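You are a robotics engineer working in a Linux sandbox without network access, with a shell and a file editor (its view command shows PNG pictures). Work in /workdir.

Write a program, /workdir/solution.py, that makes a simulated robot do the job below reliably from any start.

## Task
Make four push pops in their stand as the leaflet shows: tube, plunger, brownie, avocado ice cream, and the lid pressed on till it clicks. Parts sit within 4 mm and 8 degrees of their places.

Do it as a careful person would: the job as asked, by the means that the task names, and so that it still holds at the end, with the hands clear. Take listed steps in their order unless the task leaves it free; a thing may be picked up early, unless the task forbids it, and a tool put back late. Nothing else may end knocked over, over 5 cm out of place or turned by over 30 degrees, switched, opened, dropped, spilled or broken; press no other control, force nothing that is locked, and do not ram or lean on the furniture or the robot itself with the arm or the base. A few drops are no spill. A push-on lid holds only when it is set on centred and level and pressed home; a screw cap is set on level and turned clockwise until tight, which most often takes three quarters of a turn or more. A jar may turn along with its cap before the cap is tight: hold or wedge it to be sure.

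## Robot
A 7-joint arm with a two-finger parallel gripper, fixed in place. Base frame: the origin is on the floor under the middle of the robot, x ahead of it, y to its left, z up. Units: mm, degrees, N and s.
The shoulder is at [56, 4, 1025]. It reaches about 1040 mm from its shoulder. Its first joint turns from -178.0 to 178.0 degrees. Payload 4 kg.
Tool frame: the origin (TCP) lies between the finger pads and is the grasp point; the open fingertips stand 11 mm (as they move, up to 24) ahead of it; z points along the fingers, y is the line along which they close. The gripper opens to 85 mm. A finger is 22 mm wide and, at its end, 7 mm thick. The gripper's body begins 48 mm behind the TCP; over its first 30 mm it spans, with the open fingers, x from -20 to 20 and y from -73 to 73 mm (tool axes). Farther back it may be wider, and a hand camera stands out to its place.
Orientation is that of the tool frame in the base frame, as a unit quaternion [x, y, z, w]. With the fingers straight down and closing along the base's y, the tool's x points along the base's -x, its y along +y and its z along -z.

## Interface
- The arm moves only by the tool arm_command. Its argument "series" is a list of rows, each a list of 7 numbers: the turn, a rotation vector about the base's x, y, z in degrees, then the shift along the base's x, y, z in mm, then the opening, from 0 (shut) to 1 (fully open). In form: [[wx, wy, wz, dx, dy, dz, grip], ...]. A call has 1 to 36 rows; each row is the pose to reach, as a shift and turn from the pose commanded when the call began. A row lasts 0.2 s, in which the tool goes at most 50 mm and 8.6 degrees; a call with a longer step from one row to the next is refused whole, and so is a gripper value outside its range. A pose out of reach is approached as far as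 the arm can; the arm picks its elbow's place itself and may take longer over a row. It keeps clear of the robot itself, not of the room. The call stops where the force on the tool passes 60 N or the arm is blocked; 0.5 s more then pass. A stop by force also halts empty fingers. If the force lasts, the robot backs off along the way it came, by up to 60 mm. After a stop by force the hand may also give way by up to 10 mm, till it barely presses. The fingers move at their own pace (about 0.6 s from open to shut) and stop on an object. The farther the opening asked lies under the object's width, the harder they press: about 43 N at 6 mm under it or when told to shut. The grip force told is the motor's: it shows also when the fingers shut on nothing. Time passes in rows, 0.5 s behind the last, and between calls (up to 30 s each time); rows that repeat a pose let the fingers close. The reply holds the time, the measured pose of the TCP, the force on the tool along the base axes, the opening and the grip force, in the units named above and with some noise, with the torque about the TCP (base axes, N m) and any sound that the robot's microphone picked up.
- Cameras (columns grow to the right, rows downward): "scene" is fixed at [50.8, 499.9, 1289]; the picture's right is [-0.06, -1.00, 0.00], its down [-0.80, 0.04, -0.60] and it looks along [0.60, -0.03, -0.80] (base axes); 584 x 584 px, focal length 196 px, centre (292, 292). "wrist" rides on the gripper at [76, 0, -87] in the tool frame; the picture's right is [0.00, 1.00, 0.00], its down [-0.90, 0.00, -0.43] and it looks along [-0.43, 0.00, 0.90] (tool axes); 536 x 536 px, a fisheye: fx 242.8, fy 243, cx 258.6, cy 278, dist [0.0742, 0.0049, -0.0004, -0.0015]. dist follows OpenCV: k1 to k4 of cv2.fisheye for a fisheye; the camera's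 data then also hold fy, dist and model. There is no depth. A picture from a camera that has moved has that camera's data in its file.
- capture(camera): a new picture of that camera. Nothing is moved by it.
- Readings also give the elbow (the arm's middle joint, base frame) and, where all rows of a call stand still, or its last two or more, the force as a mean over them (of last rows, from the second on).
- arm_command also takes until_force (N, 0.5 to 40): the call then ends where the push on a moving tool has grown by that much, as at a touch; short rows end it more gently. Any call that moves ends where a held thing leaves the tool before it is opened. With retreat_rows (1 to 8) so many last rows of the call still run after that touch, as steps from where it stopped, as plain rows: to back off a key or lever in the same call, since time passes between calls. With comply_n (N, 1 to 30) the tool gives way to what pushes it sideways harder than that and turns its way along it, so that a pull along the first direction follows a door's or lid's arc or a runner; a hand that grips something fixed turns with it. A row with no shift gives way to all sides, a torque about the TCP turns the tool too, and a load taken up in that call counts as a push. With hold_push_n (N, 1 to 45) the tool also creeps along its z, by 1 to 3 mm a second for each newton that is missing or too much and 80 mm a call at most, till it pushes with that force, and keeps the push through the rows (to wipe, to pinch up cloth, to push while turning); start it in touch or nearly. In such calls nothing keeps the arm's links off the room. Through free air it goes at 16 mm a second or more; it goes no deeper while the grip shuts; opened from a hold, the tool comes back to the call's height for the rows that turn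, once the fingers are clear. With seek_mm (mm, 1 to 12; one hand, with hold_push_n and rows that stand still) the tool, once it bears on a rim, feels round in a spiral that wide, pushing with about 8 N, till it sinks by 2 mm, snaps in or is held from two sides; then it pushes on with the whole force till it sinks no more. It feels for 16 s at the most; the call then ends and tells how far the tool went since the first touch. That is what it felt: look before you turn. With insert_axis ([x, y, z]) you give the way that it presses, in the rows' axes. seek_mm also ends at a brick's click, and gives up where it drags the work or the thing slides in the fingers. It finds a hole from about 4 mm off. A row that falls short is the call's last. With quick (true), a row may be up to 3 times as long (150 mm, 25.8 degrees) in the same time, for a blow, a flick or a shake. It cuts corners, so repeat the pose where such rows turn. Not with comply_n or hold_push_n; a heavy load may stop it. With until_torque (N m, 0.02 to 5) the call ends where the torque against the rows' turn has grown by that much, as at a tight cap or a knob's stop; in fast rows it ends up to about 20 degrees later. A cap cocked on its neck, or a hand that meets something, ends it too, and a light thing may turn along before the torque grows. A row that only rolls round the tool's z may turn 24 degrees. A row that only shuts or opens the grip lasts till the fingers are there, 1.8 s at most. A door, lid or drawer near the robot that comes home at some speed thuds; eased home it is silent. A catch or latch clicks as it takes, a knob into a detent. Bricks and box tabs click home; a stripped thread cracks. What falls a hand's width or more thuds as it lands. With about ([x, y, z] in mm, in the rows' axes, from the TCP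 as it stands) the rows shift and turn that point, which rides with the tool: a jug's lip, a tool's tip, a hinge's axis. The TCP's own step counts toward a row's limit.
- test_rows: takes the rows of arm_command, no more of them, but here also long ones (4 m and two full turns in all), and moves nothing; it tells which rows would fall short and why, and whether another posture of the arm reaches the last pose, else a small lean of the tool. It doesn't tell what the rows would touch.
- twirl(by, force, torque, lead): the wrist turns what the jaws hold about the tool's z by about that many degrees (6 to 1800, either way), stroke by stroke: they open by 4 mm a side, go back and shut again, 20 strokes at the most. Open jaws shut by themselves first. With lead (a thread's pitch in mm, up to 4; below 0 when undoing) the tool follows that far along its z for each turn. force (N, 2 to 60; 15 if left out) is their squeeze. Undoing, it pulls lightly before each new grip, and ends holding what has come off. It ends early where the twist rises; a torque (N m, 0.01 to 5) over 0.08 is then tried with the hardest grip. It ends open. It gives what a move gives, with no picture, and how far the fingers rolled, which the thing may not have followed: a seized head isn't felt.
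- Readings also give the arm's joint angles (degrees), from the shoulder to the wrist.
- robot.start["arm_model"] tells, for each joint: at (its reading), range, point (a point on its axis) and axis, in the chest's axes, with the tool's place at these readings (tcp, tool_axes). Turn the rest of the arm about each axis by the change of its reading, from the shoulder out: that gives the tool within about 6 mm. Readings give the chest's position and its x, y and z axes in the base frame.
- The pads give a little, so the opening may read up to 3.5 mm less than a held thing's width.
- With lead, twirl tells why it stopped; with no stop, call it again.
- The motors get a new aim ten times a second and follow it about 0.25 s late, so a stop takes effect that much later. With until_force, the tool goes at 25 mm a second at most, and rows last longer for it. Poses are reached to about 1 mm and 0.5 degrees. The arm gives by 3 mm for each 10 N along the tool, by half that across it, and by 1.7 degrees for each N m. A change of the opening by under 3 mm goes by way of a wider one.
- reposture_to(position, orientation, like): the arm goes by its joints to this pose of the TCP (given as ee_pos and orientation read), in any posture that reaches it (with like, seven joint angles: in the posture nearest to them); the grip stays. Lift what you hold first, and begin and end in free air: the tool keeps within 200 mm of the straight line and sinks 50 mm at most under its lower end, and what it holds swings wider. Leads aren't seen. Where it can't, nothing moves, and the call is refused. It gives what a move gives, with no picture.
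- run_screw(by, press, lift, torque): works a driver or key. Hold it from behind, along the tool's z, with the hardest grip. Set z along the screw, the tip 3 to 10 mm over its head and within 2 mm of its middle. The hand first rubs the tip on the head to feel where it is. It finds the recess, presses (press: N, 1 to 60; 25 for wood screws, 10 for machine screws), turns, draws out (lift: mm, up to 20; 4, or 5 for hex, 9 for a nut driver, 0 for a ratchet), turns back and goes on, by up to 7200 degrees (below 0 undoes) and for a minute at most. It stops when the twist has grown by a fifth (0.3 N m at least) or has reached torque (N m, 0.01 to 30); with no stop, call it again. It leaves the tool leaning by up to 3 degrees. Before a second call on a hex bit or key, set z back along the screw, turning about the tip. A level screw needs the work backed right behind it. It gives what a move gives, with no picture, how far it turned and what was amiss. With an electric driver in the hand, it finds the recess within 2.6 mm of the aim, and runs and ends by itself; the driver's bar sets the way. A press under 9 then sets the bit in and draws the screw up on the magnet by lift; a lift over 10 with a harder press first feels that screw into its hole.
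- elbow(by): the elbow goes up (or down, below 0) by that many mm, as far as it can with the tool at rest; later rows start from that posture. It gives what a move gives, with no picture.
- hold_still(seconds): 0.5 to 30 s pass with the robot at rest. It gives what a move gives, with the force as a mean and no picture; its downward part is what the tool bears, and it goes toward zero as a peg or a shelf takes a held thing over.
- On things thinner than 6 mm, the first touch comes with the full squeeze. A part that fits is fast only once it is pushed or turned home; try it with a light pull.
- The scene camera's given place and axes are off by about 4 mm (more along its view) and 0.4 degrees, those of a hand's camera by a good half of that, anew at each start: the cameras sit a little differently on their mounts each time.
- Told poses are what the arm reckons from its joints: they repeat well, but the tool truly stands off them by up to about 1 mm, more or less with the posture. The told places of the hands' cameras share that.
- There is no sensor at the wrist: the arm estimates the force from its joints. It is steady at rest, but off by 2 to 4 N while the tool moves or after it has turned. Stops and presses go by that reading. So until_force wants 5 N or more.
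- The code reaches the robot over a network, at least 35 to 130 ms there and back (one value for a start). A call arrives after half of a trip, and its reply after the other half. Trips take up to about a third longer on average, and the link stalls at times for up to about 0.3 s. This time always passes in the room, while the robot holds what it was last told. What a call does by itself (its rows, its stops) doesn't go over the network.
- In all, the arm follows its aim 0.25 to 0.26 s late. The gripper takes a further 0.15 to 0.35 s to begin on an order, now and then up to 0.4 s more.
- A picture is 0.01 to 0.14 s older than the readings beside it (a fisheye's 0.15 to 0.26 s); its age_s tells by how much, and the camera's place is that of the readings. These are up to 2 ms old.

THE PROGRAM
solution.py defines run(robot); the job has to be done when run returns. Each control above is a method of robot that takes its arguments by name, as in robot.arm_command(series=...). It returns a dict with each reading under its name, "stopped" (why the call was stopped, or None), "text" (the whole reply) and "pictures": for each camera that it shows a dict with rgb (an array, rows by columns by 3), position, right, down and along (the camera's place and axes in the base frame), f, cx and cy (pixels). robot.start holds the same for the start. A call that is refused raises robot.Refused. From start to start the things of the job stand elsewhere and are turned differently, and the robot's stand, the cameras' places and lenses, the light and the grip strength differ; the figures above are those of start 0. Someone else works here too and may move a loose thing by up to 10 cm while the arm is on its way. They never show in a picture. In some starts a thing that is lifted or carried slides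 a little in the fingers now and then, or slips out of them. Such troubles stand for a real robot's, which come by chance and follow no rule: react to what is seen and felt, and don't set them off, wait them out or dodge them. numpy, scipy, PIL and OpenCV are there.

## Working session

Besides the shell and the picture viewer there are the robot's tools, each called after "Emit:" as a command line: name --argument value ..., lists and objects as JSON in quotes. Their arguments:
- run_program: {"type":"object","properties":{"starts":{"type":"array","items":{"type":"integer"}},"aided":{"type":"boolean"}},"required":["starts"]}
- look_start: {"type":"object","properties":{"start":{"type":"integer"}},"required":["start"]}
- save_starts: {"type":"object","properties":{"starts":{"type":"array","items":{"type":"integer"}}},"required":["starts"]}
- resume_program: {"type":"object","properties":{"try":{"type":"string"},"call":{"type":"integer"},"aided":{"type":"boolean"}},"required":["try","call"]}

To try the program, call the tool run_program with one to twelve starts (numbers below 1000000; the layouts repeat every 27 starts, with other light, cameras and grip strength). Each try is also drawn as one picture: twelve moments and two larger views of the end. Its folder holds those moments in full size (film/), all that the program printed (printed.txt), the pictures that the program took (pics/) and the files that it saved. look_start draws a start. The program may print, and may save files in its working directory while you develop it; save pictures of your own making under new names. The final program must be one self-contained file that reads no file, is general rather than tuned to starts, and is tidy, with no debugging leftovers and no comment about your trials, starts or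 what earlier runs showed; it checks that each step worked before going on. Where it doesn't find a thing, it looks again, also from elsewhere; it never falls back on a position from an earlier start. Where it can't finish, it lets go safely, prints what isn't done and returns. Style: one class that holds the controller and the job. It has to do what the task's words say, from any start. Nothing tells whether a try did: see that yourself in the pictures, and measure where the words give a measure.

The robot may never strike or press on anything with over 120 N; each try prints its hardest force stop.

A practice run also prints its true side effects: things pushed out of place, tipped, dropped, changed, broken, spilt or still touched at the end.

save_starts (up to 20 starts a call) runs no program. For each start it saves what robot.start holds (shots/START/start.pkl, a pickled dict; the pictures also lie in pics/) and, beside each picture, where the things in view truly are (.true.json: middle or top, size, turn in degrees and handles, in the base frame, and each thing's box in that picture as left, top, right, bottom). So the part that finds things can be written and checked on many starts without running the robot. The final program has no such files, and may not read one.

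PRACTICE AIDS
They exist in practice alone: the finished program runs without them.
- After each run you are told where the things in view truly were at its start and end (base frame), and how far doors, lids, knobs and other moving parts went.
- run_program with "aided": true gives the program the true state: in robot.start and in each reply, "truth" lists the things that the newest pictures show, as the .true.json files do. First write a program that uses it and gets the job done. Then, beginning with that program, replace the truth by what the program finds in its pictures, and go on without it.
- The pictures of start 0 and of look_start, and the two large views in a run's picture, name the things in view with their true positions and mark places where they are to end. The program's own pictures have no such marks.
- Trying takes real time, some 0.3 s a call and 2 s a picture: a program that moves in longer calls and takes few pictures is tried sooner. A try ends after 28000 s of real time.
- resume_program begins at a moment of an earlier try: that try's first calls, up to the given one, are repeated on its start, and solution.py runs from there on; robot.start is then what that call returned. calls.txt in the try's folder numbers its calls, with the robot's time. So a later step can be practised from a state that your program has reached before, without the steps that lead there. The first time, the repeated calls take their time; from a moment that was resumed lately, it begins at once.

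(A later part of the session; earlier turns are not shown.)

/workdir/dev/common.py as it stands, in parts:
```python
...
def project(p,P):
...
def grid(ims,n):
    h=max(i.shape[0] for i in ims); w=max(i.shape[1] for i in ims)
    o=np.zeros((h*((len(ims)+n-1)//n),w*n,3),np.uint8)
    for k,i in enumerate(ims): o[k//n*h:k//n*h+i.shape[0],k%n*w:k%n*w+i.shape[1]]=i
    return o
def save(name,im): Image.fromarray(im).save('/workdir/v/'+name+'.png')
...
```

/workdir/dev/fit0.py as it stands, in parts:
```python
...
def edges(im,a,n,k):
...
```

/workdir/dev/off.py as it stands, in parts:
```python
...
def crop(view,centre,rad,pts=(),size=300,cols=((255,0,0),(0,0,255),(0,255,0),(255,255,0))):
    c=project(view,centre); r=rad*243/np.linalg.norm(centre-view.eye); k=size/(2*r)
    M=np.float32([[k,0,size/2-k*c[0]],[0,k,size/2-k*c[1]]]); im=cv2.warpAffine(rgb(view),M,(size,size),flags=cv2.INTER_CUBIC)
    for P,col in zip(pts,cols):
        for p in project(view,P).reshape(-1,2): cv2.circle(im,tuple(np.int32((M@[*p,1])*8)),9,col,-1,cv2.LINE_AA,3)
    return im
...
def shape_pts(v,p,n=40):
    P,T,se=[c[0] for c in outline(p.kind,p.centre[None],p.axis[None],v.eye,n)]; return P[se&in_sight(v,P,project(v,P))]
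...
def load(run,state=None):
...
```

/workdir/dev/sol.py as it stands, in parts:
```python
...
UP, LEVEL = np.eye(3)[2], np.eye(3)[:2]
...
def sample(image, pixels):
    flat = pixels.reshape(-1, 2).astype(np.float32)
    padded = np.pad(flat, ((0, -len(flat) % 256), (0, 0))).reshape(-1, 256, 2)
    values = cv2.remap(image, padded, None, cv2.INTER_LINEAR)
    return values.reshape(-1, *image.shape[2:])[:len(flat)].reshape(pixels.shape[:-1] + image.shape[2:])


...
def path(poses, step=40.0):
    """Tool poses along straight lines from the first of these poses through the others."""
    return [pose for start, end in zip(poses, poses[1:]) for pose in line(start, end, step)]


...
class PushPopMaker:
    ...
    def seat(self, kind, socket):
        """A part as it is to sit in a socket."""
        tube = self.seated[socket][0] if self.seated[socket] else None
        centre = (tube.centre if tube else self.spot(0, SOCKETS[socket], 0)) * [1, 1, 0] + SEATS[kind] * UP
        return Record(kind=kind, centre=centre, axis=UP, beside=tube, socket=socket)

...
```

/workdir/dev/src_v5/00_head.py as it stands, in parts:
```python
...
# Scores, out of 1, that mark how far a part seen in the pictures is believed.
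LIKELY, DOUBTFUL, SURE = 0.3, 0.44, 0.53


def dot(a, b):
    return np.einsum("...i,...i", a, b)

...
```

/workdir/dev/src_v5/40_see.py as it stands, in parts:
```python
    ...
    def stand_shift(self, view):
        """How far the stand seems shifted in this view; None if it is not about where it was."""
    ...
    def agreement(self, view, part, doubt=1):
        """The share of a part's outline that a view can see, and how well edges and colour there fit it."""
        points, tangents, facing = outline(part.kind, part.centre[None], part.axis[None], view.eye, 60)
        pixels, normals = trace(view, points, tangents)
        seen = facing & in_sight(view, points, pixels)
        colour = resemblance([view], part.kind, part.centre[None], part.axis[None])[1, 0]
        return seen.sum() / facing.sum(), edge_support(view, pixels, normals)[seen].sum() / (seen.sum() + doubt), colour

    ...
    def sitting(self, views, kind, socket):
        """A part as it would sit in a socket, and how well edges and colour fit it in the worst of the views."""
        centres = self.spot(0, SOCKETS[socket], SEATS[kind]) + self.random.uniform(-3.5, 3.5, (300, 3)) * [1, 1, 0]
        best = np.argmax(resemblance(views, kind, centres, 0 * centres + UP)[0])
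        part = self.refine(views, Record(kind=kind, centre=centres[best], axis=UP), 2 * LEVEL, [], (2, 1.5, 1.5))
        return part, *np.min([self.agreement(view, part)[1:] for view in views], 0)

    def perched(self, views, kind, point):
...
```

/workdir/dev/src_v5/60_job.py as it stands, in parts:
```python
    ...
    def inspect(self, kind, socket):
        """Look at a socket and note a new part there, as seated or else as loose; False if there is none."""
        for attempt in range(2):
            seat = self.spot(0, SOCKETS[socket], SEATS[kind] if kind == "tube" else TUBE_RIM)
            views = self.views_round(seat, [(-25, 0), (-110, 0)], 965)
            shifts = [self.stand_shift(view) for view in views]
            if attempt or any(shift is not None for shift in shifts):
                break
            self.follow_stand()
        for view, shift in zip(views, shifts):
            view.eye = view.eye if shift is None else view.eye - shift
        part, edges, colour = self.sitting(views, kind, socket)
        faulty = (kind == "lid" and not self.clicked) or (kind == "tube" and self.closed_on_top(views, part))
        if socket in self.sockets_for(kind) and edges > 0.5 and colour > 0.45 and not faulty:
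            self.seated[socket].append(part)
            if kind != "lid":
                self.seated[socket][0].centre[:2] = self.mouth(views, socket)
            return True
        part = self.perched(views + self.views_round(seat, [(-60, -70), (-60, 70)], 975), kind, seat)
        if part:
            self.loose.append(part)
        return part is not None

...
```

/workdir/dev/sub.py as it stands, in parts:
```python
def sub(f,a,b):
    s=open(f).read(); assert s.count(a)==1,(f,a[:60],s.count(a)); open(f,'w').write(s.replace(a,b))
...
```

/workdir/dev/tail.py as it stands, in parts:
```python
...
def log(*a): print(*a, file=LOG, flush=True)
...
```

```bash
cd /workdir && export OMP_NUM_THREADS=1 && cat src/10_optics.py
```

```text
def lens_radius(view, theta):
    square = theta * theta
    k = view.dist
    return theta * (1 + square * (k[0] + square * (k[1] + square * (k[2] + square * k[3]))))


def project(view, points):
    x, y, z = np.float32(view.axes @ points.reshape(-1, 3).T - (view.axes @ view.eye)[:, None])
    if view.dist is None:
        scale = 1 / np.maximum(z, 1.0)
    else:
        out = np.sqrt(x * x + y * y) + 1e-6
        scale = lens_radius(view, np.minimum(np.arctan2(out, z), 1.6)) / out
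    pixels = [side * scale * focal + middle for side, focal, middle in zip((x, y), view.focal, view.middle)]
    return np.stack(pixels, -1).reshape(*points.shape[:-1], 2)


def rays(view, pixels):
    """The directions in which these pixels of a fisheye view look."""
    flat = (pixels - view.middle) / view.focal
    thetas = np.linspace(0, 1.6, 200)
    theta = np.interp(length(flat), lens_radius(view, thetas), thetas)[..., None]
    return np.concatenate([unit(flat) * np.sin(theta), np.cos(theta)], -1) @ view.axes


def sample(image, pixels):
    flat = pixels.reshape(-1, 2).astype(np.float32)
    padded = np.pad(flat, ((0, -len(flat) % 256), (0, 0))).reshape(-1, 256, 2)
    values = cv2.remap(image, padded, None, cv2.INTER_LINEAR)
    return values.reshape(-1, *image.shape[2:])[:len(flat)].reshape(pixels.shape[:-1] + image.shape[2:])


def in_sight(view, points, pixels):
    return length(points - view.eye) < sample(view.depth, pixels)


def blur(image, sigma):
    return cv2.GaussianBlur(image, (0, 0), sigma)


def edge_field(tone):
    """Edge strength, from 0 to 1, times the cosine and sine of twice the edge's normal."""
    dx = cv2.Scharr(tone, -1, 1, 0, scale=1 / 32)
    dy = cv2.Scharr(tone, -1, 0, 1, scale=1 / 32)
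    field = blur(cv2.merge([(dx * dx - dy * dy).sum(2), 2 * (dx * dy).sum(2)]), 0.6)
    size = length(field)
    return field / (size + 0.35 * blur(size, 2.5) + 0.012 ** 2)[..., None]


def likeness(view, what):
    """How much each pixel has the colour of this thing, judged against the table's wood."""
    if what not in view.likeness:
        view.likeness.clear()
        light, warm, green = cv2.split(view.tone - view.wood)
        plain = ramp(np.abs(green), 0.11, 0.06)
        view.likeness[what] = {
            "wood": lambda: plain * ramp(np.abs(warm), 0.25, 0.15) * ramp(light, -0.9, -0.5),
            "rack": lambda: ramp(0.4 * warm - green, 0.02, 0.07) * ramp(warm, -0.08, 0.0),
            "stand": lambda: ramp(green, -0.06, -0.13) * ramp(warm, 0.0, -0.1),
            "grey": lambda: plain * ramp(warm, -0.18, -0.3),
            "tube": lambda: plain * ramp(light, -1.1, -0.6) * ramp(warm + 0.6 * np.maximum(light, 0), 0.15, -0.3) * 2,
            "plunger": lambda: plain * ramp(warm, -0.2, -0.36) * ramp(light, -0.9, -0.1) * 1.15,
            "brownie": lambda: ramp(light, -0.25, -0.5) * ramp(green, -0.025, -0.055) * ramp(green, -0.19, -0.14),
            "ice cream": lambda: ramp(green, 0.1, 0.18) * ramp(np.abs(warm + 0.1), 0.28, 0.16),
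            "lid": lambda: ramp(green, 0.08, 0.16) * ramp(warm, -0.04, 0.12),
        }[what]().astype(np.float32)
    return view.likeness[what]


def circle(centre, axis, radius, count):
    """Points and tangents round circles; centres and axes may come in stacks."""
    first, second = (v[..., None, :] for v in across(axis))
    a = np.arange(count)[:, None] * (2 * np.pi / count)
    return (centre[..., None, :] + radius * (first * np.cos(a) + second * np.sin(a)),
            second * np.cos(a) - first * np.sin(a))


def outline(kind, centre, axis, eye, count):
    """Points, tangents and visibility of the edges of a part, for a stack of its poses."""
    height = dot(eye - centre, axis)[:, None]
    sideways = eye - centre - height * axis
    away = length(sideways)[:, None] + 1e-6
    toward = sideways / away
    pieces = []
    for low, high, radius in SHAPES[kind]:
        if radius > 10:
            out, tangents = circle(0 * centre, axis, 1, count)
            wall_facing = dot(out, sideways[:, None]) - radius
            for level, sign in ((low, -1), (high, 1)):
                end, end_facing = sign * axis[:, None], sign * (height - level)
                points = (centre + level * axis)[:, None] + radius * out
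                seen = (wall_facing > 0) | (end_facing > 0) | (kind == "tube")
                if kind in EDGE_RADII:
                    grazed = unit(np.abs(end_facing)[..., None] * out + np.abs(wall_facing)[..., None] * end)
                    points = points + EDGE_RADII[kind] * (grazed - out - end)
                pieces.append((points, tangents, wall_facing * end_facing < 0 if kind == "brownie" else seen))
        steps = max(1, round((high - low) * count / 160))
        levels = low + (high - low) * (np.arange(steps)[:, None] + 0.5) / steps
        cosine = np.minimum(radius / away, 1)
        for side in (-1, 1):
            out = cosine * toward + side * np.sqrt(1 - cosine ** 2) * np.cross(axis, toward)
            points = (centre + radius * out)[:, None] + levels * axis[:, None]
            seen = np.repeat(cosine < 0.9, steps, 1)
            if radius < 10:
                share = (high - levels.T) / np.maximum(height - levels.T, 1e-6)
                seen &= (height < high) | (share * away > SHAPES[kind][0][2] + 2)
            pieces.append((points, np.broadcast_to(axis[:, None], points.shape), seen))
        if radius < 10:
            tip, aside = centre + (low + radius) * axis, np.cross(axis, toward)[:, None]
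            onward = np.cross(aside, unit(eye - tip)[:, None])
            arc = np.linspace(-0.7, 0.7, count // 7)[:, None]
            pieces.append((tip[:, None] + radius * (np.cos(arc) * onward + np.sin(arc) * aside),
                           np.cos(arc) * aside - np.sin(arc) * onward, np.repeat(seen[:, :1], len(arc), 1)))
    return [np.concatenate(column, 1) for column in zip(*pieces)]


def filling(kind, centre, axis):
    """Points spread through the inside of a part, for a stack of its poses."""
    points = []
    for low, high, radius in SHAPES[kind]:
        if radius > 10:
            points += [circle(centre + level * axis, axis, radius - 5, 6)[0] for level in (low + 4, high - 4)]
            points.append(centre[:, None])
        else:
            points.append(centre[:, None] + np.linspace(low + 3, high - 8, 8)[:, None] * axis[:, None])
    return np.concatenate(points, 1)


def corners(kind, centre, axis):
    """Points on the rims of a part and at the tip of its stick, for a stack of its poses."""
    (low, high, radius), *stick = SHAPES[kind]
    points = [circle(centre + level * axis, axis, radius, 12)[0] for level in (low, high)]
    points += [centre[:, None] + np.linspace(high, low, 6)[:, None] * axis[:, None] for low, high, _ in stick]
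    return np.concatenate(points, 1)


def outer_points(part):
    return corners(part.kind, part.centre[None], part.axis[None])[0]


def halo(kind, centre, axis, eye):
    """Points that show just outside a part, for a stack of its poses."""
    low, high, radius = SHAPES[kind][0]
    sight, axis = unit(centre - eye), axis[:, None]
    out = circle(0 * centre, sight, 1, 10)[0]
    along = dot(out, axis)[..., None]
    points = [np.where(along > 0, high, low) * axis + radius * unit(out - along * axis) + 6 * out]
    for low, high, radius in SHAPES[kind][1:]:
        aside = unit(np.cross(axis, sight[:, None])) * (radius + 6)
        points += [(low + np.array([[5], [25]])) * axis + side * aside for side in (-1, 1)]
    return centre[:, None] + np.concatenate(points, 1)


def cover(view, part):
    """The pixels on which the body of a part shows."""
    shown = project(view, outer_points(part)[:24])
    hull = cv2.convexHull(np.int32(shown + 0.1 * (shown - shown.mean(0)) + 0.5))
    return cv2.fillConvexPoly(np.zeros(view.depth.shape, np.uint8), hull, 1) > 0


def hide(view, part):
    """Let a view see no farther than the front of a part."""
    front = np.where(cover(view, part), length(part.centre - view.eye) - 22, FAR)
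    view.depth = np.minimum(view.depth, np.float32(front))


def trace(view, points, tangents):
    """Where edge points lie in a picture, and their normals there."""
    pixels = project(view, points)
    along = unit(project(view, points + 0.5 * tangents) - pixels)
    return pixels, along[..., ::-1] * np.float32([1, -1])


def edge_support(view, pixels, normals):
    field = sample(view.edges, pixels)
    x, y = normals[..., 0], normals[..., 1]
    return field[..., 0] * (x * x - y * y) + field[..., 1] * 2 * x * y


def resemblance(views, kind, centre, axis):
    """How well the edges and the colour in these views bear out each pose of a part."""
    sums = np.zeros((3, 2, len(centre)))
    inside = filling(kind, centre, axis)
    for view in views:
        points, tangents, seen = outline(kind, centre, axis, view.eye, 20)
        pixels, normals = trace(view, points, tangents)
        seen = seen & in_sight(view, points, pixels)
        sums[0] += (edge_support(view, pixels, normals) * seen).sum(1), seen.sum(1)
        for total, points in zip(sums[1:], (inside, halo(kind, centre, axis, view.eye))):
            pixels = project(view, points)
            seen = in_sight(view, points, pixels)
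            total += (sample(likeness(view, kind), pixels) * seen).sum(1), seen.sum(1)
    return sums[:, 0] / (sums[:, 1] + [[20], [1], [0.1]])


def nearest_edges(view, pixels, normals, reach):
    """How far along each normal the likeliest edge lies, and how clear it is."""
    steps = np.arange(-reach - 1, reach + 1.1, 0.5, dtype=np.float32)
    line = pixels[:, None] + steps[:, None] * normals[:, None]
    along = normals[:, None, ::-1] * np.float32([1, -1])
    profile = sum(sample(view.rgb, line + shift * along) for shift in (-1.2, 0, 1.2)) + 30
    profile = profile / profile.mean(1, keepdims=True) @ TONES
    slope = length(profile[:, 2:] - profile[:, :-2])
    before, here, after = slope[:, :-2], slope[:, 1:-1], slope[:, 2:]
    clarity = here ** 2 / (here ** 2 + 0.025 ** 2) * ((here >= before) & (here > after))
    best = np.arange(len(pixels)), np.argmax(clarity * np.sqrt(here) * np.exp(-(steps[2:-2] / reach) ** 2), 1)
    bend = np.minimum(before - 2 * here + after, -1e-9)
    return (steps[2:-2] + np.clip(0.25 * (before - after) / bend, -0.5, 0.5))[best], clarity[best]


def robust_step(slopes, gaps, weights, x, spread, widths):
    """The change of x that closes most of the gaps, paying ever less heed to the wide ones."""
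    step = np.zeros(len(x))
    for width in widths:
        weighted = slopes.T * (weights / (1 + ((gaps - slopes @ step) / width) ** 2))
        step = np.linalg.solve(weighted @ slopes + np.diag(spread ** -2), weighted @ gaps - x / spread ** 2)
    return step


def fit_edges(model, spread, reaches=(4, 3, 2, 2, 1.5)):
    """The parameters that lay a model on the pictures' edges, held near zero by their spread.

    model(parameters) gives, for each picture, its view, points, tangents and visibility.
    """
    spread = np.array(spread, float)
    x = np.zeros(len(spread))
    for reach in reaches:
        nudged = [model(x + 0.05 * step) for step in np.eye(len(x))]
        slopes, gaps, weights = [], [], []
        for index, (view, points, tangents, seen) in enumerate(model(x)):
            pixels, normals = trace(view, points, tangents)
            gap, clarity = nearest_edges(view, pixels, normals, reach)
            slopes.append(np.stack([dot(project(*other[index][:2]) - pixels, normals) / 0.05
                                    for other in nudged], 1))
            gaps.append(gap)
            weights.append(clarity * (seen & in_sight(view, points, pixels)))
        slopes, gaps, weights = (np.concatenate(v).astype(float) for v in (slopes, gaps, weights))
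        x += robust_step(slopes, gaps, weights, x, spread, reach * np.array([1, 0.5, 0.3, 0.3]))
    return x


def match_edges(model, guesses):
    """Like fit_edges(), but starting from the best of these guesses."""
    rough = max(guesses, key=lambda x: sum(edge_support(shown[0], *trace(*shown[:3])).sum() for shown in model(x)))
    return rough + fit_edges(lambda step: model(rough + step), guesses.std(0), (1.5, 1, 1))


def mosaic(views, images, points, doubt=0.01):
    """The mean of these images over the views that see each point; doubt dims what few see."""
    total = count = 0.0
    for view, image in zip(views, images):
        pixels = project(view, points)
        weight = in_sight(view, points, pixels) * (300 / length(points - view.eye)) ** 2
        total, count = total + weight * sample(image, pixels), count + weight
    return np.float32(total / (count + doubt))


def border(half_x, half_y):
    """Points round a rectangle, about 8 mm apart."""
    xs, ys = (np.linspace(-half, half, int(half / 4) + 2) for half in (half_x, half_y))
    return np.array([(x, side * half_y, 0) for x in xs for side in (-1, 1)]
                    + [(side * half_x, y, 0) for y in ys for side in (-1, 1)])


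def top_edges(solid):
    """Points and tangents round the top of a block."""
    points = border(*solid.half[:2]) + solid.half[2] * UP
    tangents = np.where(np.abs(points[:, :1]) < solid.half[0], [1, 0, 0], [0, 1, 0])
    return solid.centre + points @ solid.axes.T, tangents @ solid.axes.T


def best_placing(grid, layers, yaws):
    """Slide and turn patterns over maps laid on a level grid; give score, place and yaw.

    Each layer is a map and the points of the pattern at which it is averaged.
    """
    rows, columns = grid[1, 0] - grid[0, 0], grid[0, 1] - grid[0, 0]
    to_cells = np.stack([rows, columns], 1) / (rows @ rows)
    best = (-np.inf, None, None)
    for yaw in yaws:
        score = 0
        for image, pattern in layers:
            cells = np.round(pattern @ turn(yaw * UP).T @ to_cells).astype(int)
            size = np.abs(cells).max()
            kernel = np.zeros((2 * size + 1,) * 2, np.float32)
            np.add.at(kernel, tuple((cells + size).T), 1 / len(cells))
            score = score + cv2.filter2D(image, -1, kernel, borderType=cv2.BORDER_CONSTANT)
        cell = np.unravel_index(np.argmax(score), score.shape)
        if score[cell] > best[0]:
            best = (score[cell], grid[cell].copy(), yaw)
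    return best


def level_grid(origin, yaw, ahead, left, step):
    """Points on the floor plane, over these ranges ahead of and left of an origin."""
    return (origin * [1, 1, 0] + np.arange(*ahead, step)[:, None, None] * heading(yaw)
            + np.arange(*left, step)[None, :, None] * heading(yaw + 90.0))
```

```bash
cd /workdir && export OMP_NUM_THREADS=1 && cat >> dev/sitstats.py <<'E'
import pickle; pickle.dump(dict(D),open('/workdir/dev/sit.pkl','wb'))
E
python dev/sitstats.py 16 >/dev/null; cat > dev/t64.py <<'E'
import pickle
D=pickle.load(open('sit.pkl','rb'))
for key,v in sorted(D.items()):
    if key[2]=='seated' or key[1]=='ok' or (key[0] in('lid','plunger') and key[1]=='ABSENT'):
        w={}
        for x in v:
            if (x[0]<.58 or x[1]<.55) if key[2]=='seated' or key[1]=='ok' else x[1]>.45: w.setdefault(x[3],[]).append(x)
        print(key,'; '.join('%s(%d) #%s e%.2f c%.2f o%.1f'%(r[1:3]+'_'+r[9:],len(x),x[0][4],*x[0][:3]) for r,x in w.items()))
E
cd dev; python t64.py
```

```text
('brownie', 'ABSENT', 'seated') 
('brownie', 'STUCK', 'seated') 20_29(1) #701 e0.33 c0.83 o0.4
('brownie', 'ok', 'seated') 
('ice cream', 'ABSENT', 'seated') 24_52(1) #2032 e0.77 c0.23 o0.2
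('ice cream', 'ok', 'seated') 30_52(1) #724 e0.77 c0.49 o0.7
('ice cream', 'ok', 'unlisted') 30_55(1) #773 e0.77 c0.47 o0.3
('lid', 'ABSENT', 'unlisted') 20_31(8) #1191 e0.77 c0.86 o0.5
('lid', 'ok', 'unlisted') 
('plunger', 'ABSENT', 'seated') 17_18(1) #334 e0.55 c1.06 o0.1; 18_11(3) #1165 e0.36 c0.00 o3.9; 18_17(2) #1142 e0.45 c0.00 o4.8; 18_18(2) #2025 e0.57 c1.06 o0.6; 18_24(4) #1462 e0.48 c0.00 o5.2; 18_25(3) #1082 e0.32 c0.00 o3.9; 30_58(5) #261 e0.47 c1.07 o0.8
('plunger', 'ABSENT', 'unlisted') 18_18(40) #1317 e0.24 c1.06 o6.2; 18_24(9) #641 e0.44 c0.63 o6.3
('plunger', 'STUCK', 'seated') 17_18(1) #458 e0.56 c1.06 o0.1; 30_58(18) #710 e0.28 c1.01 o4.5
('plunger', 'ok', 'seated') 17_8(1) #207 e0.56 c1.05 o0.5; 18_18(1) #1026 e0.57 c1.06 o0.8; 18_23(1) #212 e0.57 c1.04 o0.5; 20_29(1) #318 e0.56 c1.07 o0.4; 20_30(1) #309 e0.55 c1.07 o0.6; 30_57(1) #219 e0.54 c1.06 o0.7; 30_62(2) #210 e0.57 c1.05 o0.4
('tube', 'ABSENT', 'seated') 18_18(16) #132 e0.20 c1.47 o3.1; 18_26(1) #284 e0.57 c0.65 o0.4; 20_28(1) #516 e0.60 c0.54 o1.1; 20_5(4) #218 e0.37 c1.86 o0.1
('tube', 'STUCK', 'seated') 18_18(3) #419 e0.24 c1.36 o3.2; 18_24(3) #357 e0.46 c1.32 o2.3; 25_52(1) #90 e0.47 c1.74 o2.6
('tube', 'ok', 'seated') 16_1(1) #171 e0.61 c0.52 o0.4; 17_21(1) #108 e0.57 c0.71 o0.2; 17_8(1) #174 e0.61 c0.52 o0.6; 18_18(1) #737 e0.51 c1.35 o0.4; 18_24(1) #479 e0.50 c1.33 o0.7; 18_25(1) #176 e0.66 c0.50 o0.4; 20_31(1) #76 e0.62 c0.50 o0.5; 21_33(1) #175 e0.55 c0.53 o0.3; 24_45(2) #142 e0.63 c0.53 o0.4; 30_55(1) #74 e0.62 c0.54 o0.2; 30_60(1) #181 e0.56 c0.57 o0.5
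```

```bash
cd /workdir && export OMP_NUM_THREADS=1 && sed -n 1,75p src/40_see.py; cat dev/common.py | grep -A8 "def grid\|def save"; cat > dev/t65.py <<'E'
from off import *
ims=[]
for run,no,kind in (('030_start58',255,'plunger'),('030_start57',219,'plunger'),('030_start55',773,'ice cream'),('024_start52',2026,'ice cream')):
    m,view,nos=load(run); L=[l for l in open(f'/workdir/runs/{run}/log.txt') if l.startswith('  seat #') and int(l.split()[1][1:])>=no][0]; s=int(L.split(kind)[1].split()[0])
    V=[view(n) for n in [n for n in nos if n<=no][-2:]]
    for v in V:
        sh=m.stand_shift(v); v.eye=v.eye-(0 if sh is None else sh)
    p,e,c=m.sitting(V,kind,s)
    for v in V:
        print(run,v.no,np.round(m.agreement(v,p),2),v.wood,m.wood,(sample(v.tone,project(v,p.centre+10*UP))-v.wood))
        ims.append(crop(v,p.centre,55,[shape_pts(v,p,30)]))
save(grid(ims,4),'a')
E
cd dev; python t65.py; ls -t ../v | head -1
```

```text
    # Pictures

    def look(self, camera="wrist"):
        self.read(self.robot.hold_still(seconds=0.5))
        return self.view_of(self.robot.capture(camera=camera)["pictures"][camera])

    def view_of(self, picture):
        rgb = np.asarray(picture["rgb"], np.float32)
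        tone = np.log(blur(rgb, 0.7) + 10) @ TONES
        view = Record(told_eye=np.array(picture["position"], float),
                      told_axes=np.array([picture[name] for name in ("right", "down", "along")], float),
                      focal=np.float32([picture["f"], picture.get("fy", picture["f"])]),
                      middle=np.float32([picture["cx"], picture["cy"]]),
                      dist=np.float32(picture["dist"]) if picture.get("model") == "fisheye" else None,
                      rgb=blur(rgb, 0.5), tone=tone, edges=edge_field(tone), likeness={}, width=self.width)
        if view.dist is not None:
            view.told_eye = self.position + self.axes @ self.camera_place
            view.told_axes = self.camera_axes @ self.axes.T
        self.situate(view)
        if self.stand is None:
            colours = tone[view.depth > 0]
        else:
            points = level_grid(self.stand.centre, self.stand.yaw, (-220, 150), (-400, 400), 10) + TABLE * UP
            pixels = project(view, points)
            colours = sample(tone, pixels)[in_sight(view, points, pixels)]
        colours = colours[np.all(np.abs(colours - self.wood) < [0.8, 0.2, 0.1], 1)]
        view.wood = np.median(colours, 0) if len(colours) > 50 else self.wood
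        return view

    def situate(self, view):
        """Give a view its corrected place, and how far each of its pixels can see."""
        error = self.mount_error * (view.dist is not None)
        view.eye = view.told_eye + error[:3] @ view.told_axes
        view.axes = turn(error[3:]) @ view.told_axes
        height, width = view.tone.shape[:2]
        view.depth = np.full((height, width), FAR, np.float32)
        view.pale = np.zeros((height, width), bool)
        if view.dist is None:
            return
        pixels = np.dstack(np.meshgrid(np.arange(width), np.arange(height)))
        directions = rays(view, pixels[::2, ::2] + 0.5)
        for solid in self.solids("stand", "leaflet", "rack"):
            view.pale = view.depth < FAR
            pace = 1 / (np.tensordot(solid.axes, directions, (0, 2)) + 1e-9)
            middle = ((solid.centre - view.eye) @ solid.axes)[:, None, None] * pace
            extent = solid.half[:, None, None] * np.abs(pace)
            near, far = (middle - extent).max(0), (middle + extent).min(0)
            depth = np.float32(np.where((near < far) & (near > 0), near + 6, FAR))
            view.depth = np.minimum(view.depth, cv2.resize(depth, (width, height), interpolation=cv2.INTER_NEAREST))
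        sections = finger_sections(view.width)
        for side in (-1, 1):
            corners = np.array([[(s * x, side * y, z) for s in (-1, 0, 1) for y in (inner, outer)]
                                for x, inner, outer, z in sections])
            shown = project(view, (corners - self.camera_place) @ self.camera_axes.T @ view.told_axes + view.told_eye)
            for pair in zip(shown, shown[1:]):
                cv2.fillConvexPoly(view.depth, cv2.convexHull(np.int32(np.vstack(pair))), 0)
        view.depth[(length(pixels - view.middle) > 288) | (pixels[..., 1] > 412)] = 0
        view.depth = cv2.erode(view.depth, np.ones((5, 5)), borderType=cv2.BORDER_CONSTANT, borderValue=0)

    # The room

    def solids(self, *names):
        return [solid for name in names for solid in self.fixtures.get(name, [])]

    def spot(self, ahead, left, height):
        """A point given from the stand's middle; ahead is away from the robot."""
        return self.stand.centre + turn(self.stand.yaw * UP) @ [ahead, left, height]

    def set_stand(self, centre, yaw):
        if heading(yaw) @ (centre - self.shoulder) < 0:
            yaw += 180
        for part in sum(self.seated, []):
            part.centre = centre * [1, 1, 0] + turn((yaw - self.stand.yaw) * UP) @ (part.centre - self.stand.centre)
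        self.stand = Record(centre=centre * [1, 1, 0], yaw=wrap(yaw))
        self.fixtures["stand"] = [block(self.spot(0, 0, TABLE), turn(yaw * UP), half)
def grid(ims,n):
    h=max(i.shape[0] for i in ims); w=max(i.shape[1] for i in ims)
    o=np.zeros((h*((len(ims)+n-1)//n),w*n,3),np.uint8)
    for k,i in enumerate(ims): o[k//n*h:k//n*h+i.shape[0],k%n*w:k%n*w+i.shape[1]]=i
    return o
def save(name,im): Image.fromarray(im).save('/workdir/v/'+name+'.png')
import glob,os
def callpic(d,no):
    "picture file of the capture with this call number"
    caps=[int(l.split()[0]) for l in open(d+'/calls.txt') if l.strip().endswith('capture')]
    fs=sorted((f for f in glob.glob(d+'/pics/*.png') if not os.path.basename(f).startswith('000')),key=lambda f:int(os.path.basename(f).split('_')[0]))
    return fs[len(fs)-len(caps)+caps.index(no)]
030_start58 252 [1.   0.47 1.07] [4.88 0.54 0.05] [4.88 0.53 0.04] [-0.08 -0.44 -0.01]
030_start58 255 [1.   0.8  1.07] [4.86 0.54 0.05] [4.88 0.53 0.04] [ 0.46 -0.5  -0.01]
030_start57 216 [1.   0.53 1.06] [4.86 0.67 0.02] [5.03 0.62 0.02] [-0.08 -0.45 -0.01]
030_start57 219 [1.   0.82 1.07] [4.84 0.67 0.02] [5.03 0.62 0.02] [ 0.41 -0.51 -0.02]
030_start55 770 [1.   0.76 0.93] [5.24 0.5  0.04] [5.17 0.49 0.03] [ 0.05 -0.15  0.2 ]
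030_start55 773 [1.   0.79 0.47] [5.28 0.5  0.04] [5.17 0.49 0.03] [ 0.24 -0.31  0.05]
024_start52 2023 [1.   0.77 0.93] [5.32 0.4  0.06] [5.09 0.45 0.05] [-0.02 -0.17  0.22]
024_start52 2026 [1.   0.79 0.23] [5.32 0.41 0.06] [5.09 0.45 0.05] [ 0.2  -0.27  0.01]
a.pngTraceback (most recent call last):
  File "/workdir/dev/t65.py", line 12, in <module>
    save(grid(ims,4),'a')
    ~~~~^^^^^^^^^^^^^^^^^
  File "/workdir/dev/common.py", line 34, in save
    def save(name,im): Image.fromarray(im).save('/workdir/v/'+name+'.png')
                       ~~~~~~~~~~~~~~~^^^^
    arr = obj.__array_interface__
          ^^^^^^^^^^^^^^^^^^^^^^^
AttributeError: 'str' object has no attribute '__array_interface__'
```

```bash
cd /workdir/dev && export OMP_NUM_THREADS=1 && sed -i "s/save(grid(ims,4),'a')/save('a',grid(ims,4))/" t65.py && python t65.py >/dev/null
```

```text
(no output)
```

View /workdir/v/a.png

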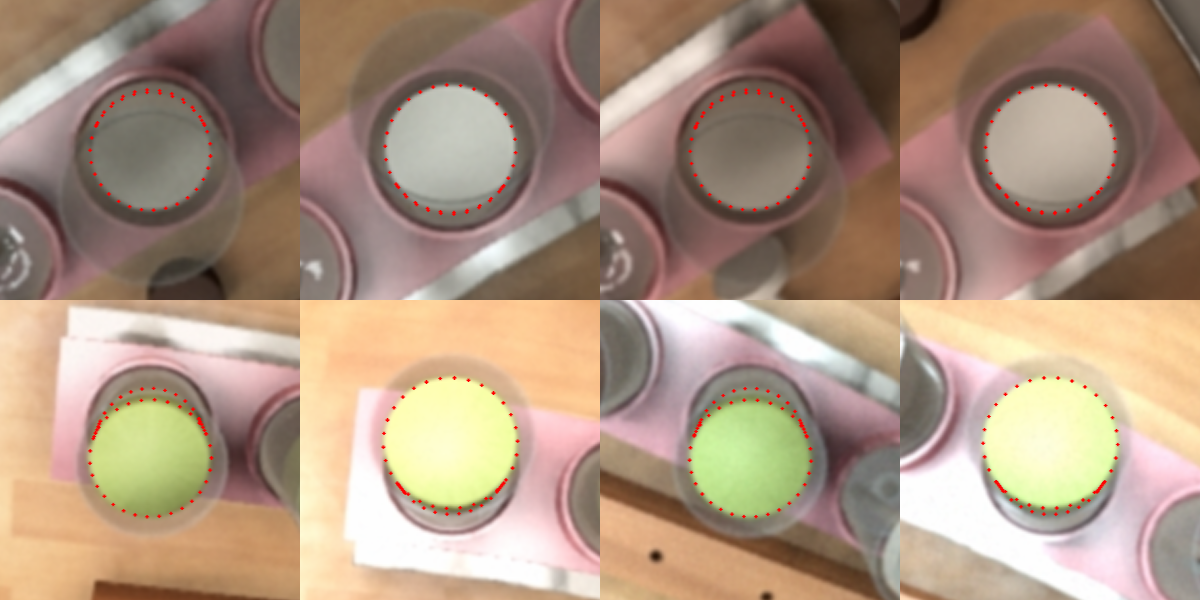

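```bash
cd /workdir/dev && export OMP_NUM_THREADS=1 && cat > t66.py <<'E'
from off import *
import re
Z={'tube':('t',855),'plunger':('p',797),'brownie':('b',844),'ice cream':('a',870),'lid':('l',890)}
out=[]; F=[f for f in sorted(glob.glob('/workdir/runs/0*/log.txt')) if int(f.split('/')[-2][:3]) in (16,17,18,20,21,24,30)][int(sys.argv[1])::2]
for f in F:
    run=f.split('/')[-2]
    try: m,view,nos=load(run); EV=[e for e in pickle.load(open(f[:-7]+'ev.pkl','rb')) if e[0]=='seat']
    except Exception as e: print(run,e); continue
    cnt={}
    for l in open(f):
        g=re.match(r'  sit #(\d+) (tube|plunger|brownie|ice cream|lid) \[(.*)\] e (\S+) c (\S+)',l)
        if g: no,k,off,e,c=int(g[1]),g[2],np.linalg.norm([float(x) for x in g[3].split()]),float(g[4]),float(g[5])
        g=re.match(r'  seat #(\d+) (?:tube|plunger|brownie|ice cream|lid) (\d) (\w+)(.*)',l)
        if not g: continue
        T=tuple(sorted((a,round(float(b.split()[2])),int(t)//10*10) for a,b,t in re.findall(r'(\w)\[([^\]]*)\]/(\d+)',g[4])))
        key=(k,T,g[3],round(e*10),round(c*5)); cnt[key]=cnt.get(key,0)+1
        if cnt[key]>1 or (g[3]=='ok' and e>.7 and c>.8 and hash(run)%4): continue
        i=[i for i,x in enumerate(EV) if x[1]==no]
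        if not i: continue
        A=[]
        try:
          for x in EV[i[0]-1:i[0]+1]:
            v=view(x[1]); v.eye=x[2]; A.append(m.agreement(v,Record(kind=k,centre=x[4][0][1],axis=UP))[1:])
        except Exception as ex: continue
        out.append((k,T,g[3],np.array(A),off,run,no))
pickle.dump(out,open(f'sit{sys.argv[1]}.pkl','wb'))
E
(python t66.py 0 & python t66.py 1; wait); cat > t67.py <<'E'
import pickle,numpy as np,collections
np.set_printoptions(precision=2,suppress=True)
Z={'tube':('t',855),'plunger':('p',797),'brownie':('b',844),'ice cream':('a',870),'lid':('l',890)}
O=pickle.load(open('sit0.pkl','rb'))+pickle.load(open('sit1.pkl','rb')); D=collections.defaultdict(list)
for k,T,v,A,off,run,no in O:
    own=[t for t in T if t[0]==Z[k][0] and t[1]>785]; seated=[t for t in own if abs(t[1]-Z[k][1])<2]
    later=[t for t in T if 'tpbal'.find(t[0])>'tpbal'.find(Z[k][0]) and t[1]>785]
    st='covered' if later else 'perched' if len(own)>len(seated) else 'seated' if seated or v=='ok' else 'none'
    D[k,st].append((A,off,run,no))
for key,v in sorted(D.items()):
    if key[1]=='covered': continue
    A=np.array([x[0] for x in v]); q=[0,3,50] if key[1]=='seated' else [50,90,100]
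    print(key,len(v),'e0',np.percentile(A[:,0,0],q),'e1',np.percentile(A[:,1,0],q),'em',np.percentile(A[...,0].mean(1),q),'cm',np.percentile(A[...,1].mean(1),q),'cmax',np.percentile(A[...,1].max(1),q))
    if key[1]!='seated': print('      ',[(x[2],x[3],x[0].mean(0).round(2).tolist(),round(float(x[1]),1)) for x in v if x[0][:,0].mean()>.43 and x[0][:,1].mean()>.3][:9])
E
python t67.py
```

```text
016_start7 list index out of range
016_start8 list index out of range
('brownie', 'none') 3 e0 [0.12 0.13 0.14] e1 [0.25 0.34 0.36] em [0.17 0.23 0.24] cm [0. 0. 0.] cmax [0. 0. 0.]
       []
('brownie', 'perched') 2 e0 [0.33 0.33 0.33] e1 [0.41 0.46 0.47] em [0.37 0.39 0.4 ] cm [0.79 0.86 0.88] cmax [0.93 0.93 0.93]
       []
('brownie', 'seated') 76 e0 [0.59 0.63 0.68] e1 [0.77 0.79 0.83] em [0.72 0.73 0.75] cm [0.83 0.85 0.9 ] cmax [0.93 0.93 0.93]
('ice cream', 'none') 2 e0 [0.29 0.42 0.46] e1 [0.47 0.48 0.49] em [0.38 0.45 0.47] cm [0. 0. 0.] cmax [0. 0. 0.]
       []
('ice cream', 'seated') 36 e0 [0.7  0.71 0.75] e1 [0.78 0.78 0.79] em [0.75 0.76 0.77] cm [0.58 0.7  0.93] cmax [0.92 0.93 0.93]
('lid', 'none') 10 e0 [0.36 0.68 0.77] e1 [0.34 0.49 0.8 ] em [0.35 0.59 0.79] cm [0.   0.71 0.89] cmax [0.   0.93 0.93]
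       [('020_start29', 1302, [0.57, 0.7], 3.2), ('020_start31', 1185, [0.79, 0.89], 0.5)]
('lid', 'seated') 29 e0 [0.74 0.76 0.79] e1 [0.73 0.76 0.79] em [0.76 0.77 0.79] cm [0.75 0.82 0.89] cmax [0.93 0.93 0.93]
('plunger', 'none') 24 e0 [0.49 0.56 0.61] e1 [0.54 0.67 0.68] em [0.52 0.57 0.59] cm [0.35 0.94 1.06] cmax [0.48 0.99 1.07]
       [('017_start18', 352, [0.52, 0.32], 0.3), ('018_start11', 314, [0.53, 0.31], 0.7), ('018_start11', 326, [0.59, 0.49], 6.4), ('018_start18', 1323, [0.45, 0.68], 3.5), ('018_start18', 2328, [0.45, 0.66], 3.4), ('018_start18', 2436, [0.45, 0.69], 3.4), ('018_start18', 3166, [0.44, 1.05], 4.3), ('018_start24', 635, [0.52, 0.64], 6.3), ('018_start24', 760, [0.47, 0.58], 3.7)]
('plunger', 'perched') 18 e0 [0.39 0.5  0.56] e1 [0.28 0.46 0.55] em [0.34 0.4  0.41] cm [1.02 1.05 1.07] cmax [1.07 1.07 1.07]
       []
('plunger', 'seated') 71 e0 [0.47 0.55 0.69] e1 [0.76 0.77 0.82] em [0.63 0.68 0.75] cm [1.02 1.04 1.07] cmax [1.07 1.07 1.07]
('tube', 'none') 18 e0 [0.33 0.37 0.42] e1 [0.49 0.55 0.56] em [0.41 0.44 0.49] cm [0.12 0.16 0.24] cmax [0.14 0.2  0.29]
       []
('tube', 'perched') 15 e0 [0.21 0.3  0.37] e1 [0.42 0.49 0.5 ] em [0.28 0.35 0.43] cm [1.58 1.62 1.86] cmax [1.69 1.71 1.86]
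       [('020_start5', 212, [0.43, 1.86], 0.1)]
('tube', 'seated') 127 e0 [0.2  0.45 0.63] e1 [0.41 0.57 0.65] em [0.3  0.54 0.64] cm [0.57 0.66 0.83] cmax [0.6  0.72 0.96]
```

```bash
cd /workdir && export OMP_NUM_THREADS=1 && cat > /tmp/e.py <<'E'
import sys; sys.path.insert(0,'dev')
from sub import *
sub('src/40_see.py','''and how well edges and colour fit it in the worst of the views."""''','''how well the views' edges fit it, and their colour at its best."""''')
sub('src/40_see.py','''        return part, *np.min([self.agreement(view, part)[1:] for view in views], 0)
''','''        _, edges, colours = np.transpose([self.agreement(view, part) for view in views])
        return part, edges.mean(), colours.max()
''')
sub('src/60_job.py','''        part, edges, colour = self.sitting(views, kind, socket)
''','''        part, *marks = self.sitting(views, kind, socket)
''')
sub('src/60_job.py','''and edges > 0.5 and colour > 0.45 and not faulty''','''and np.all(np.greater(marks, SEATED_MARKS[kind])) and not faulty''')
sub('src/00_head.py','''LIKELY, DOUBTFUL, SURE = 0.3, 0.44, 0.53
''','''LIKELY, DOUBTFUL, SURE = 0.3, 0.44, 0.53
# How well edges and colour must fit for a part to count as being in its seat.
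SEATED_MARKS = {"tube": (0.48, 0.43), "plunger": (0.53, 0.8), "brownie": (0.56, 0.5), "ice cream": (0.58, 0.4),
                "lid": (0.58, 0.4)}
''')
E
python /tmp/e.py; for s in 52 54 55 56 57 59 60 61 62; do echo == $s; grep -E "DROP|GONE|FAILED|SLID|REPLANNED|STUCK|ABSENT|NONE|Traceback|Error|REFUSED|thud|left the|NOTE|leant" runs/030_start$s/log.txt | cut -c1-130; done; grep -c "" runs/030_start58/log.txt; grep -A14 "#710" runs/030_start58/log.txt | cut -c1-170 | head -40
```

```text
== 52
  GONE #53 tube [107.8 155.4 777. ] [1.0, -0.05, 0.48] z 812 
  pick #71 FAILED corr [-0.2 -0.5  0. ] w 85.2
  #363 arm_command ['heard: thud', 'stopped in row 12: the held thing left the tool; the commanded pose is now the measured one'] 
  bring #363 FAILED w 31.2
  held #637 SLID [ 0.9 -0.1  6.7] lean -0.3 [0.74, 0.72, 0.92] z 963.8 p[ -1.2  -0.4 797. ]/0 t[ -1.2  -0.4 855. ]/0 b[ -1.2  -0.4
== 54
  #236 arm_command ['the upper arm leant on something, up to 12 N'] z 954.0 F [-0.9, -0.1, -3.1] w 42.3
  #237 arm_command ['the upper arm leant on something, up to 97 N', 'stopped in row 3: the arm was blocked (upper arm on something
  lower #237 FAILED [ 2.2  0.5 39.3] [3.0, -0.4, 0.3]
  #238 arm_command ['the upper arm leant on something, up to 12 N'] z 1005.1 F [2.4, -2.3, -3.2] w 42.3
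== 55
  pick #166 FAILED corr [ 0.2 -0.4 -0. ] w 85.1
  #467 arm_command ['heard: thud', 'stopped in row 9: the held thing left the tool; the commanded pose is now the measured one'] z
  bring #467 FAILED w 29.9
== 56
  GONE #113 tube [167.4 266.9 777. ] [1.0, 0.01, 0.65] z 887 
  pick #130 FAILED corr [ 0.4 -0.3 -0. ] w 85.2
  pick #237 FAILED corr [ 1.1  4.6 -0. ] w 85.2
== 57
== 59
  held #632 SLID [ 1.7 -0.1  4.7] lean -0.4 [0.73, 0.68, 0.9] z 909.5 p[  0.4   1.  797. ]/0 b[ -0.3   0.2 844. ]/0 a[ -0.3   0.2 
== 60
== 61
  held #353 SLID [-0.4  0.   0.8] lean 4.0 [0.77, 0.74, 0.73] z 972.0 p[ -1.1   0.1 940. ]/4 t[  1.7  -1.3 855. ]/0
  bring #356 REPLANNED w 41.6
  seat #387 plunger 1 STUCK [  0.7  -0.3 888.6] tilt 16 sc 0.65 p[ -6.4   5.8 858. ]/16 t[ -0.8   0.1 855. ]/0
  NOTE pour #387
  NOTE poured #437 125s
  #671 arm_command ['stopped in row 2: the held thing left the tool; the commanded pose is now the measured one'] z 845.9 F [-1.5,
  pick #686 FAILED corr [-0.4  0.1  0.2] w 84.8
  held #702 SLID [ 0.8 -0.   5.4] lean 0.3 [0.72, 0.82, 0.93] z 965.8 t[ -1.1  -0.9 855. ]/0 p[ -0.4  -0.2 797. ]/0 b[ -0.4  -0.2 
  GONE #730 brownie [ 205.7 -330.3  751.1] [1.0, -0.04, 0.0] z 773 
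  pick #748 FAILED corr [-0.8  0.5  0.1] w 85.2
== 62
609
  seat #710 plunger 1 STUCK [  0.    0.1 901. ] tilt 2 sc 0.68 p[  1.4  -0.5 869. ]/1 t[  1.4  -0.5 855. ]/0 p[  1.4  -0.5 797. ]/0
PLAN #710 plunger [  0.  -37.9 901. ] -> 1 cost -0.2 lean -0.0 w 43+9 tilt 2 0s
  grip #722 w 42.5 [-1.   0.   0.6]
  pick #723 True corr [ 0.6 -0.2 -0.2] w 41.9
  carry #724 low 3 top 14 dj 0.0 j3 -2.8 0.1s
  held #726  [-0.2  0.4  0.4] lean -0.9 [0.72, 0.71, 0.97] z 975.7 p[  0.2   0.3 944. ]/1 t[  0.2   0.3 855. ]/0 p[  0.2   0.3 797. ]/0
    shift #726 [0.2 0.1 0. ]
  held #730  [-0.   0.   0.1] lean -0.1 [0.71, 0.69, 0.98] z 920.4 p[  0.    0.1 889. ]/0 t[  1.  -1. 855.]/0 p[  1.  -1. 797.]/0
    shift #730 [ 0.  -0.  -0.1]
  centre [-0.   0.3  3.6] 8 [ 0.2 -0.5  0. ]
  centre [-0.  -0.4  0. ] 5 [ 0.1 -0.1  0.1]
  lower #744 True [-0.1 -0.1  0.1] [0.6, 1.2, -0.2]
    shift #751 [ 0.1 -0.3  0. ]
    shift #754 [-0.3 -0.1 -0.1]
  sit #754 plunger [ 3.2 -2.9] e 0.31 c 1.03
  seat #760 plunger 1 STUCK [ -1.1 -10.3 900.3] tilt 9 sc 0.66 p[  0.4  -5.5 869. ]/9 t[  1.4  -0.5 855. ]/0 p[  1.4  -0.5 797. ]/0
```

```bash
cd /workdir && export OMP_NUM_THREADS=1 && ./build.sh && grep -B8 -A6 "#236 arm" runs/030_start54/log.txt | cut -c1-200; ls runs/030_start54/state02*; grep -n "def find_fixtures" -A62 src/40_see.py
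```

```text
  sit #0 mouth [-0.2 -0.3] e 0 c 0
  seat #217 plunger 3 ok p[ -0.3   0.3 797. ]/0 t[  0.4  -0.4 855. ]/0
PLAN #217 plunger [-209.2 -111.8  761.3] -> 0 cost 3.2 lean 60.0 w 43+14 tilt 7 1s
  grip #229 w 42.3 [-1.   0.   0.3]
  pick #230 True corr [-1.  -0.7  0. ] w 42.3
  carry #233 HUB 0.3s
  held #235  [ 0.3  0.3 -0.2] lean -0.5 [0.82, 0.69, 1.1] z 972.1 t[ -0.1   0.8 855. ]/0 p[  2.    0.1 942. ]/0
    shift #235 [-1.  -1.8  0. ]
  #236 arm_command ['the upper arm leant on something, up to 12 N'] z 954.0 F [-0.9, -0.1, -3.1] w 42.3
  #237 arm_command ['the upper arm leant on something, up to 97 N', 'stopped in row 3: the arm was blocked (upper arm on something outside); the commanded pose is now the measured one'] z 953.1 F [3.0
  lower #237 FAILED [ 2.2  0.5 39.3] [3.0, -0.4, 0.3]
  #238 arm_command ['the upper arm leant on something, up to 12 N'] z 1005.1 F [2.4, -2.3, -3.2] w 42.3
STOCK #258 4 missing [0, 0, 0, 0, 0] min score 0.67
    found plunger [-119.2  199.   761.5] tilt 73 sc 0.67 p[  0.8 -30.2 753. ]/74
PLAN #258 plunger [-119.2  199.   761.5] -> 2 cost 1.3 lean -25.0 w 43+14 tilt 48 1s
runs/030_start54/state0217.pkl
runs/030_start54/state0258.pkl
runs/030_start54/state0295.pkl
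132:    def find_fixtures(self, views):
133-        """Place the table, the wall, the rack, the tray and the leaflet."""
134-        grid = level_grid(self.stand.centre, self.stand.yaw, (-420, 520), (-640, 640), 4)
135-
136-        def laid(what, height):
137-            return mosaic(views, [likeness(view, what) for view in views], grid + height * UP)
138-
139-        def row(ahead, left):
140-            return np.stack(np.broadcast_arrays(ahead, left, 0), -1)
141-
142-        yaws = self.stand.yaw + np.arange(-30, 30.1, 1.5)
143-        wood, grey, red = laid("wood", TABLE), laid("grey", TABLE + 4), laid("rack", RACK_TOP)
144-        holes = mosaic(views, [np.clip(blur(view.tone[..., 0], 4) - view.tone[..., 0], 0, 0.3) for view in views],
145-                       grid + RACK_TOP * UP)
146-        _, centre, yaw = best_placing(grid, [(red, border(19, 134)), (-red, border(34, 149)),
147-                                             (3 * holes * blur(red, 2), row(0, SOCKETS))], yaws)
148-        self.fixtures["rack"] = [self.fit_block(views, centre, yaw, [24, 140, RACK_TOP - TABLE])]
149-
150-        _, centre, yaw = best_placing(grid, [(grey, border(140, 70)), (wood, border(158, 88))], yaws)
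151-        self.tray = self.fit_block(views, centre, yaw, [150, 80, 12])
152-        self.fixtures["tray"] = [
153-            block(self.tray.centre + side * self.tray.axes @ offset, self.tray.axes, half) for side in (-1, 1)
154-            for offset, half in (([147, 0, 0], [5, 80, 13]), ([0, 77, 0], [150, 5, 13]))]
155-
156-        ground = np.where(distance(grid + TABLE * UP, [self.tray]) < 5, np.float32(1), wood - grey)
157-        light = mosaic(views, [view.tone[..., 0] - view.wood[0] for view in views], grid + TABLE * UP)
158-        front, end = np.arange(60, 800, 8), np.arange(10, 520, 8)
159-        _, corner, yaw = best_placing(grid, [(ground, row(end, 6)), (-ground, row(end, -6)),
160-                                             (ground, row(end, 20)), (-ground, row(end, -40)),
161-                                             (3 * light, row(6, front)), (-3 * light, row(-6, front))], yaws)
162-        self.table = self.fit_block(views, corner + turn(yaw * UP) @ [345, 600, 0], yaw, [345, 600, 0])
163-        self.fixtures["wall"] = [block(self.table.centre - 1118 * self.table.axes[:, 1], self.table.axes,
164-                                       [3000, 500, 3000])]
165-
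166-        foot = np.arange(-204, 205, 8)
167-        sides = [(0.3 * grey, row(8, [-203, 203])), (0.3 * wood, row(8, [-220, 220]))]
168-        _, centre, yaw = best_placing(grid, [(-ground, row(6, foot)), (ground, row(-6, foot))] + sides, yaws)
169-
170-        def sheet(x):
171-            axes = turn((yaw + x[2]) * UP) @ turn([0, -62, 0])
172-            return block(centre + [x[0], x[1], TABLE] + axes @ [150, 0, -70], axes, [150, 211, 70])
173-
174-        self.fixtures["leaflet"] = [sheet(fit_edges(lambda x: [(view, *top_edges(sheet(x)), True) for view in views],
175-                                                    [5, 5, 2], (8, 6, 4, 3, 2)))]
176-        for view in views:
177-            self.situate(view)
178-
179-    def fit_block(self, views, centre, yaw, half):
180-        """A block on the table, set by the edges of its top."""
181-        def placed(x):
182-            return block(centre + [x[0], x[1], TABLE], turn((yaw + x[2]) * UP), half)
183-
184-        return placed(fit_edges(lambda x: [(view, *top_edges(placed(x)), True) for view in views], [4, 4, 2]))
185-
186-    def find_clutter(self, views):
187-        """Put posts over whatever else stands on the table."""
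188-        grid = level_grid(self.stand.centre, self.stand.yaw, (-300, 400), (-420, 640), 4)
189-        known = sum(map(rods, self.loose), self.solids("stand", "rack", "leaflet", "wall") + [self.tray])
190-        unknown = (distance(grid + (TABLE + 10) * UP, known) > 22) & (margin(grid, self.table) > 10)
191-        self.fixtures["clutter"] = []
192-        other = [1 - likeness(view, "wood") for view in views]
193-        filled = blur(mosaic(views, other, grid + (TABLE + 15) * UP, doubt=0.05), 2) > 0.8
194-        for place in grid[::5, ::5][(filled & unknown)[::5, ::5]]:
```

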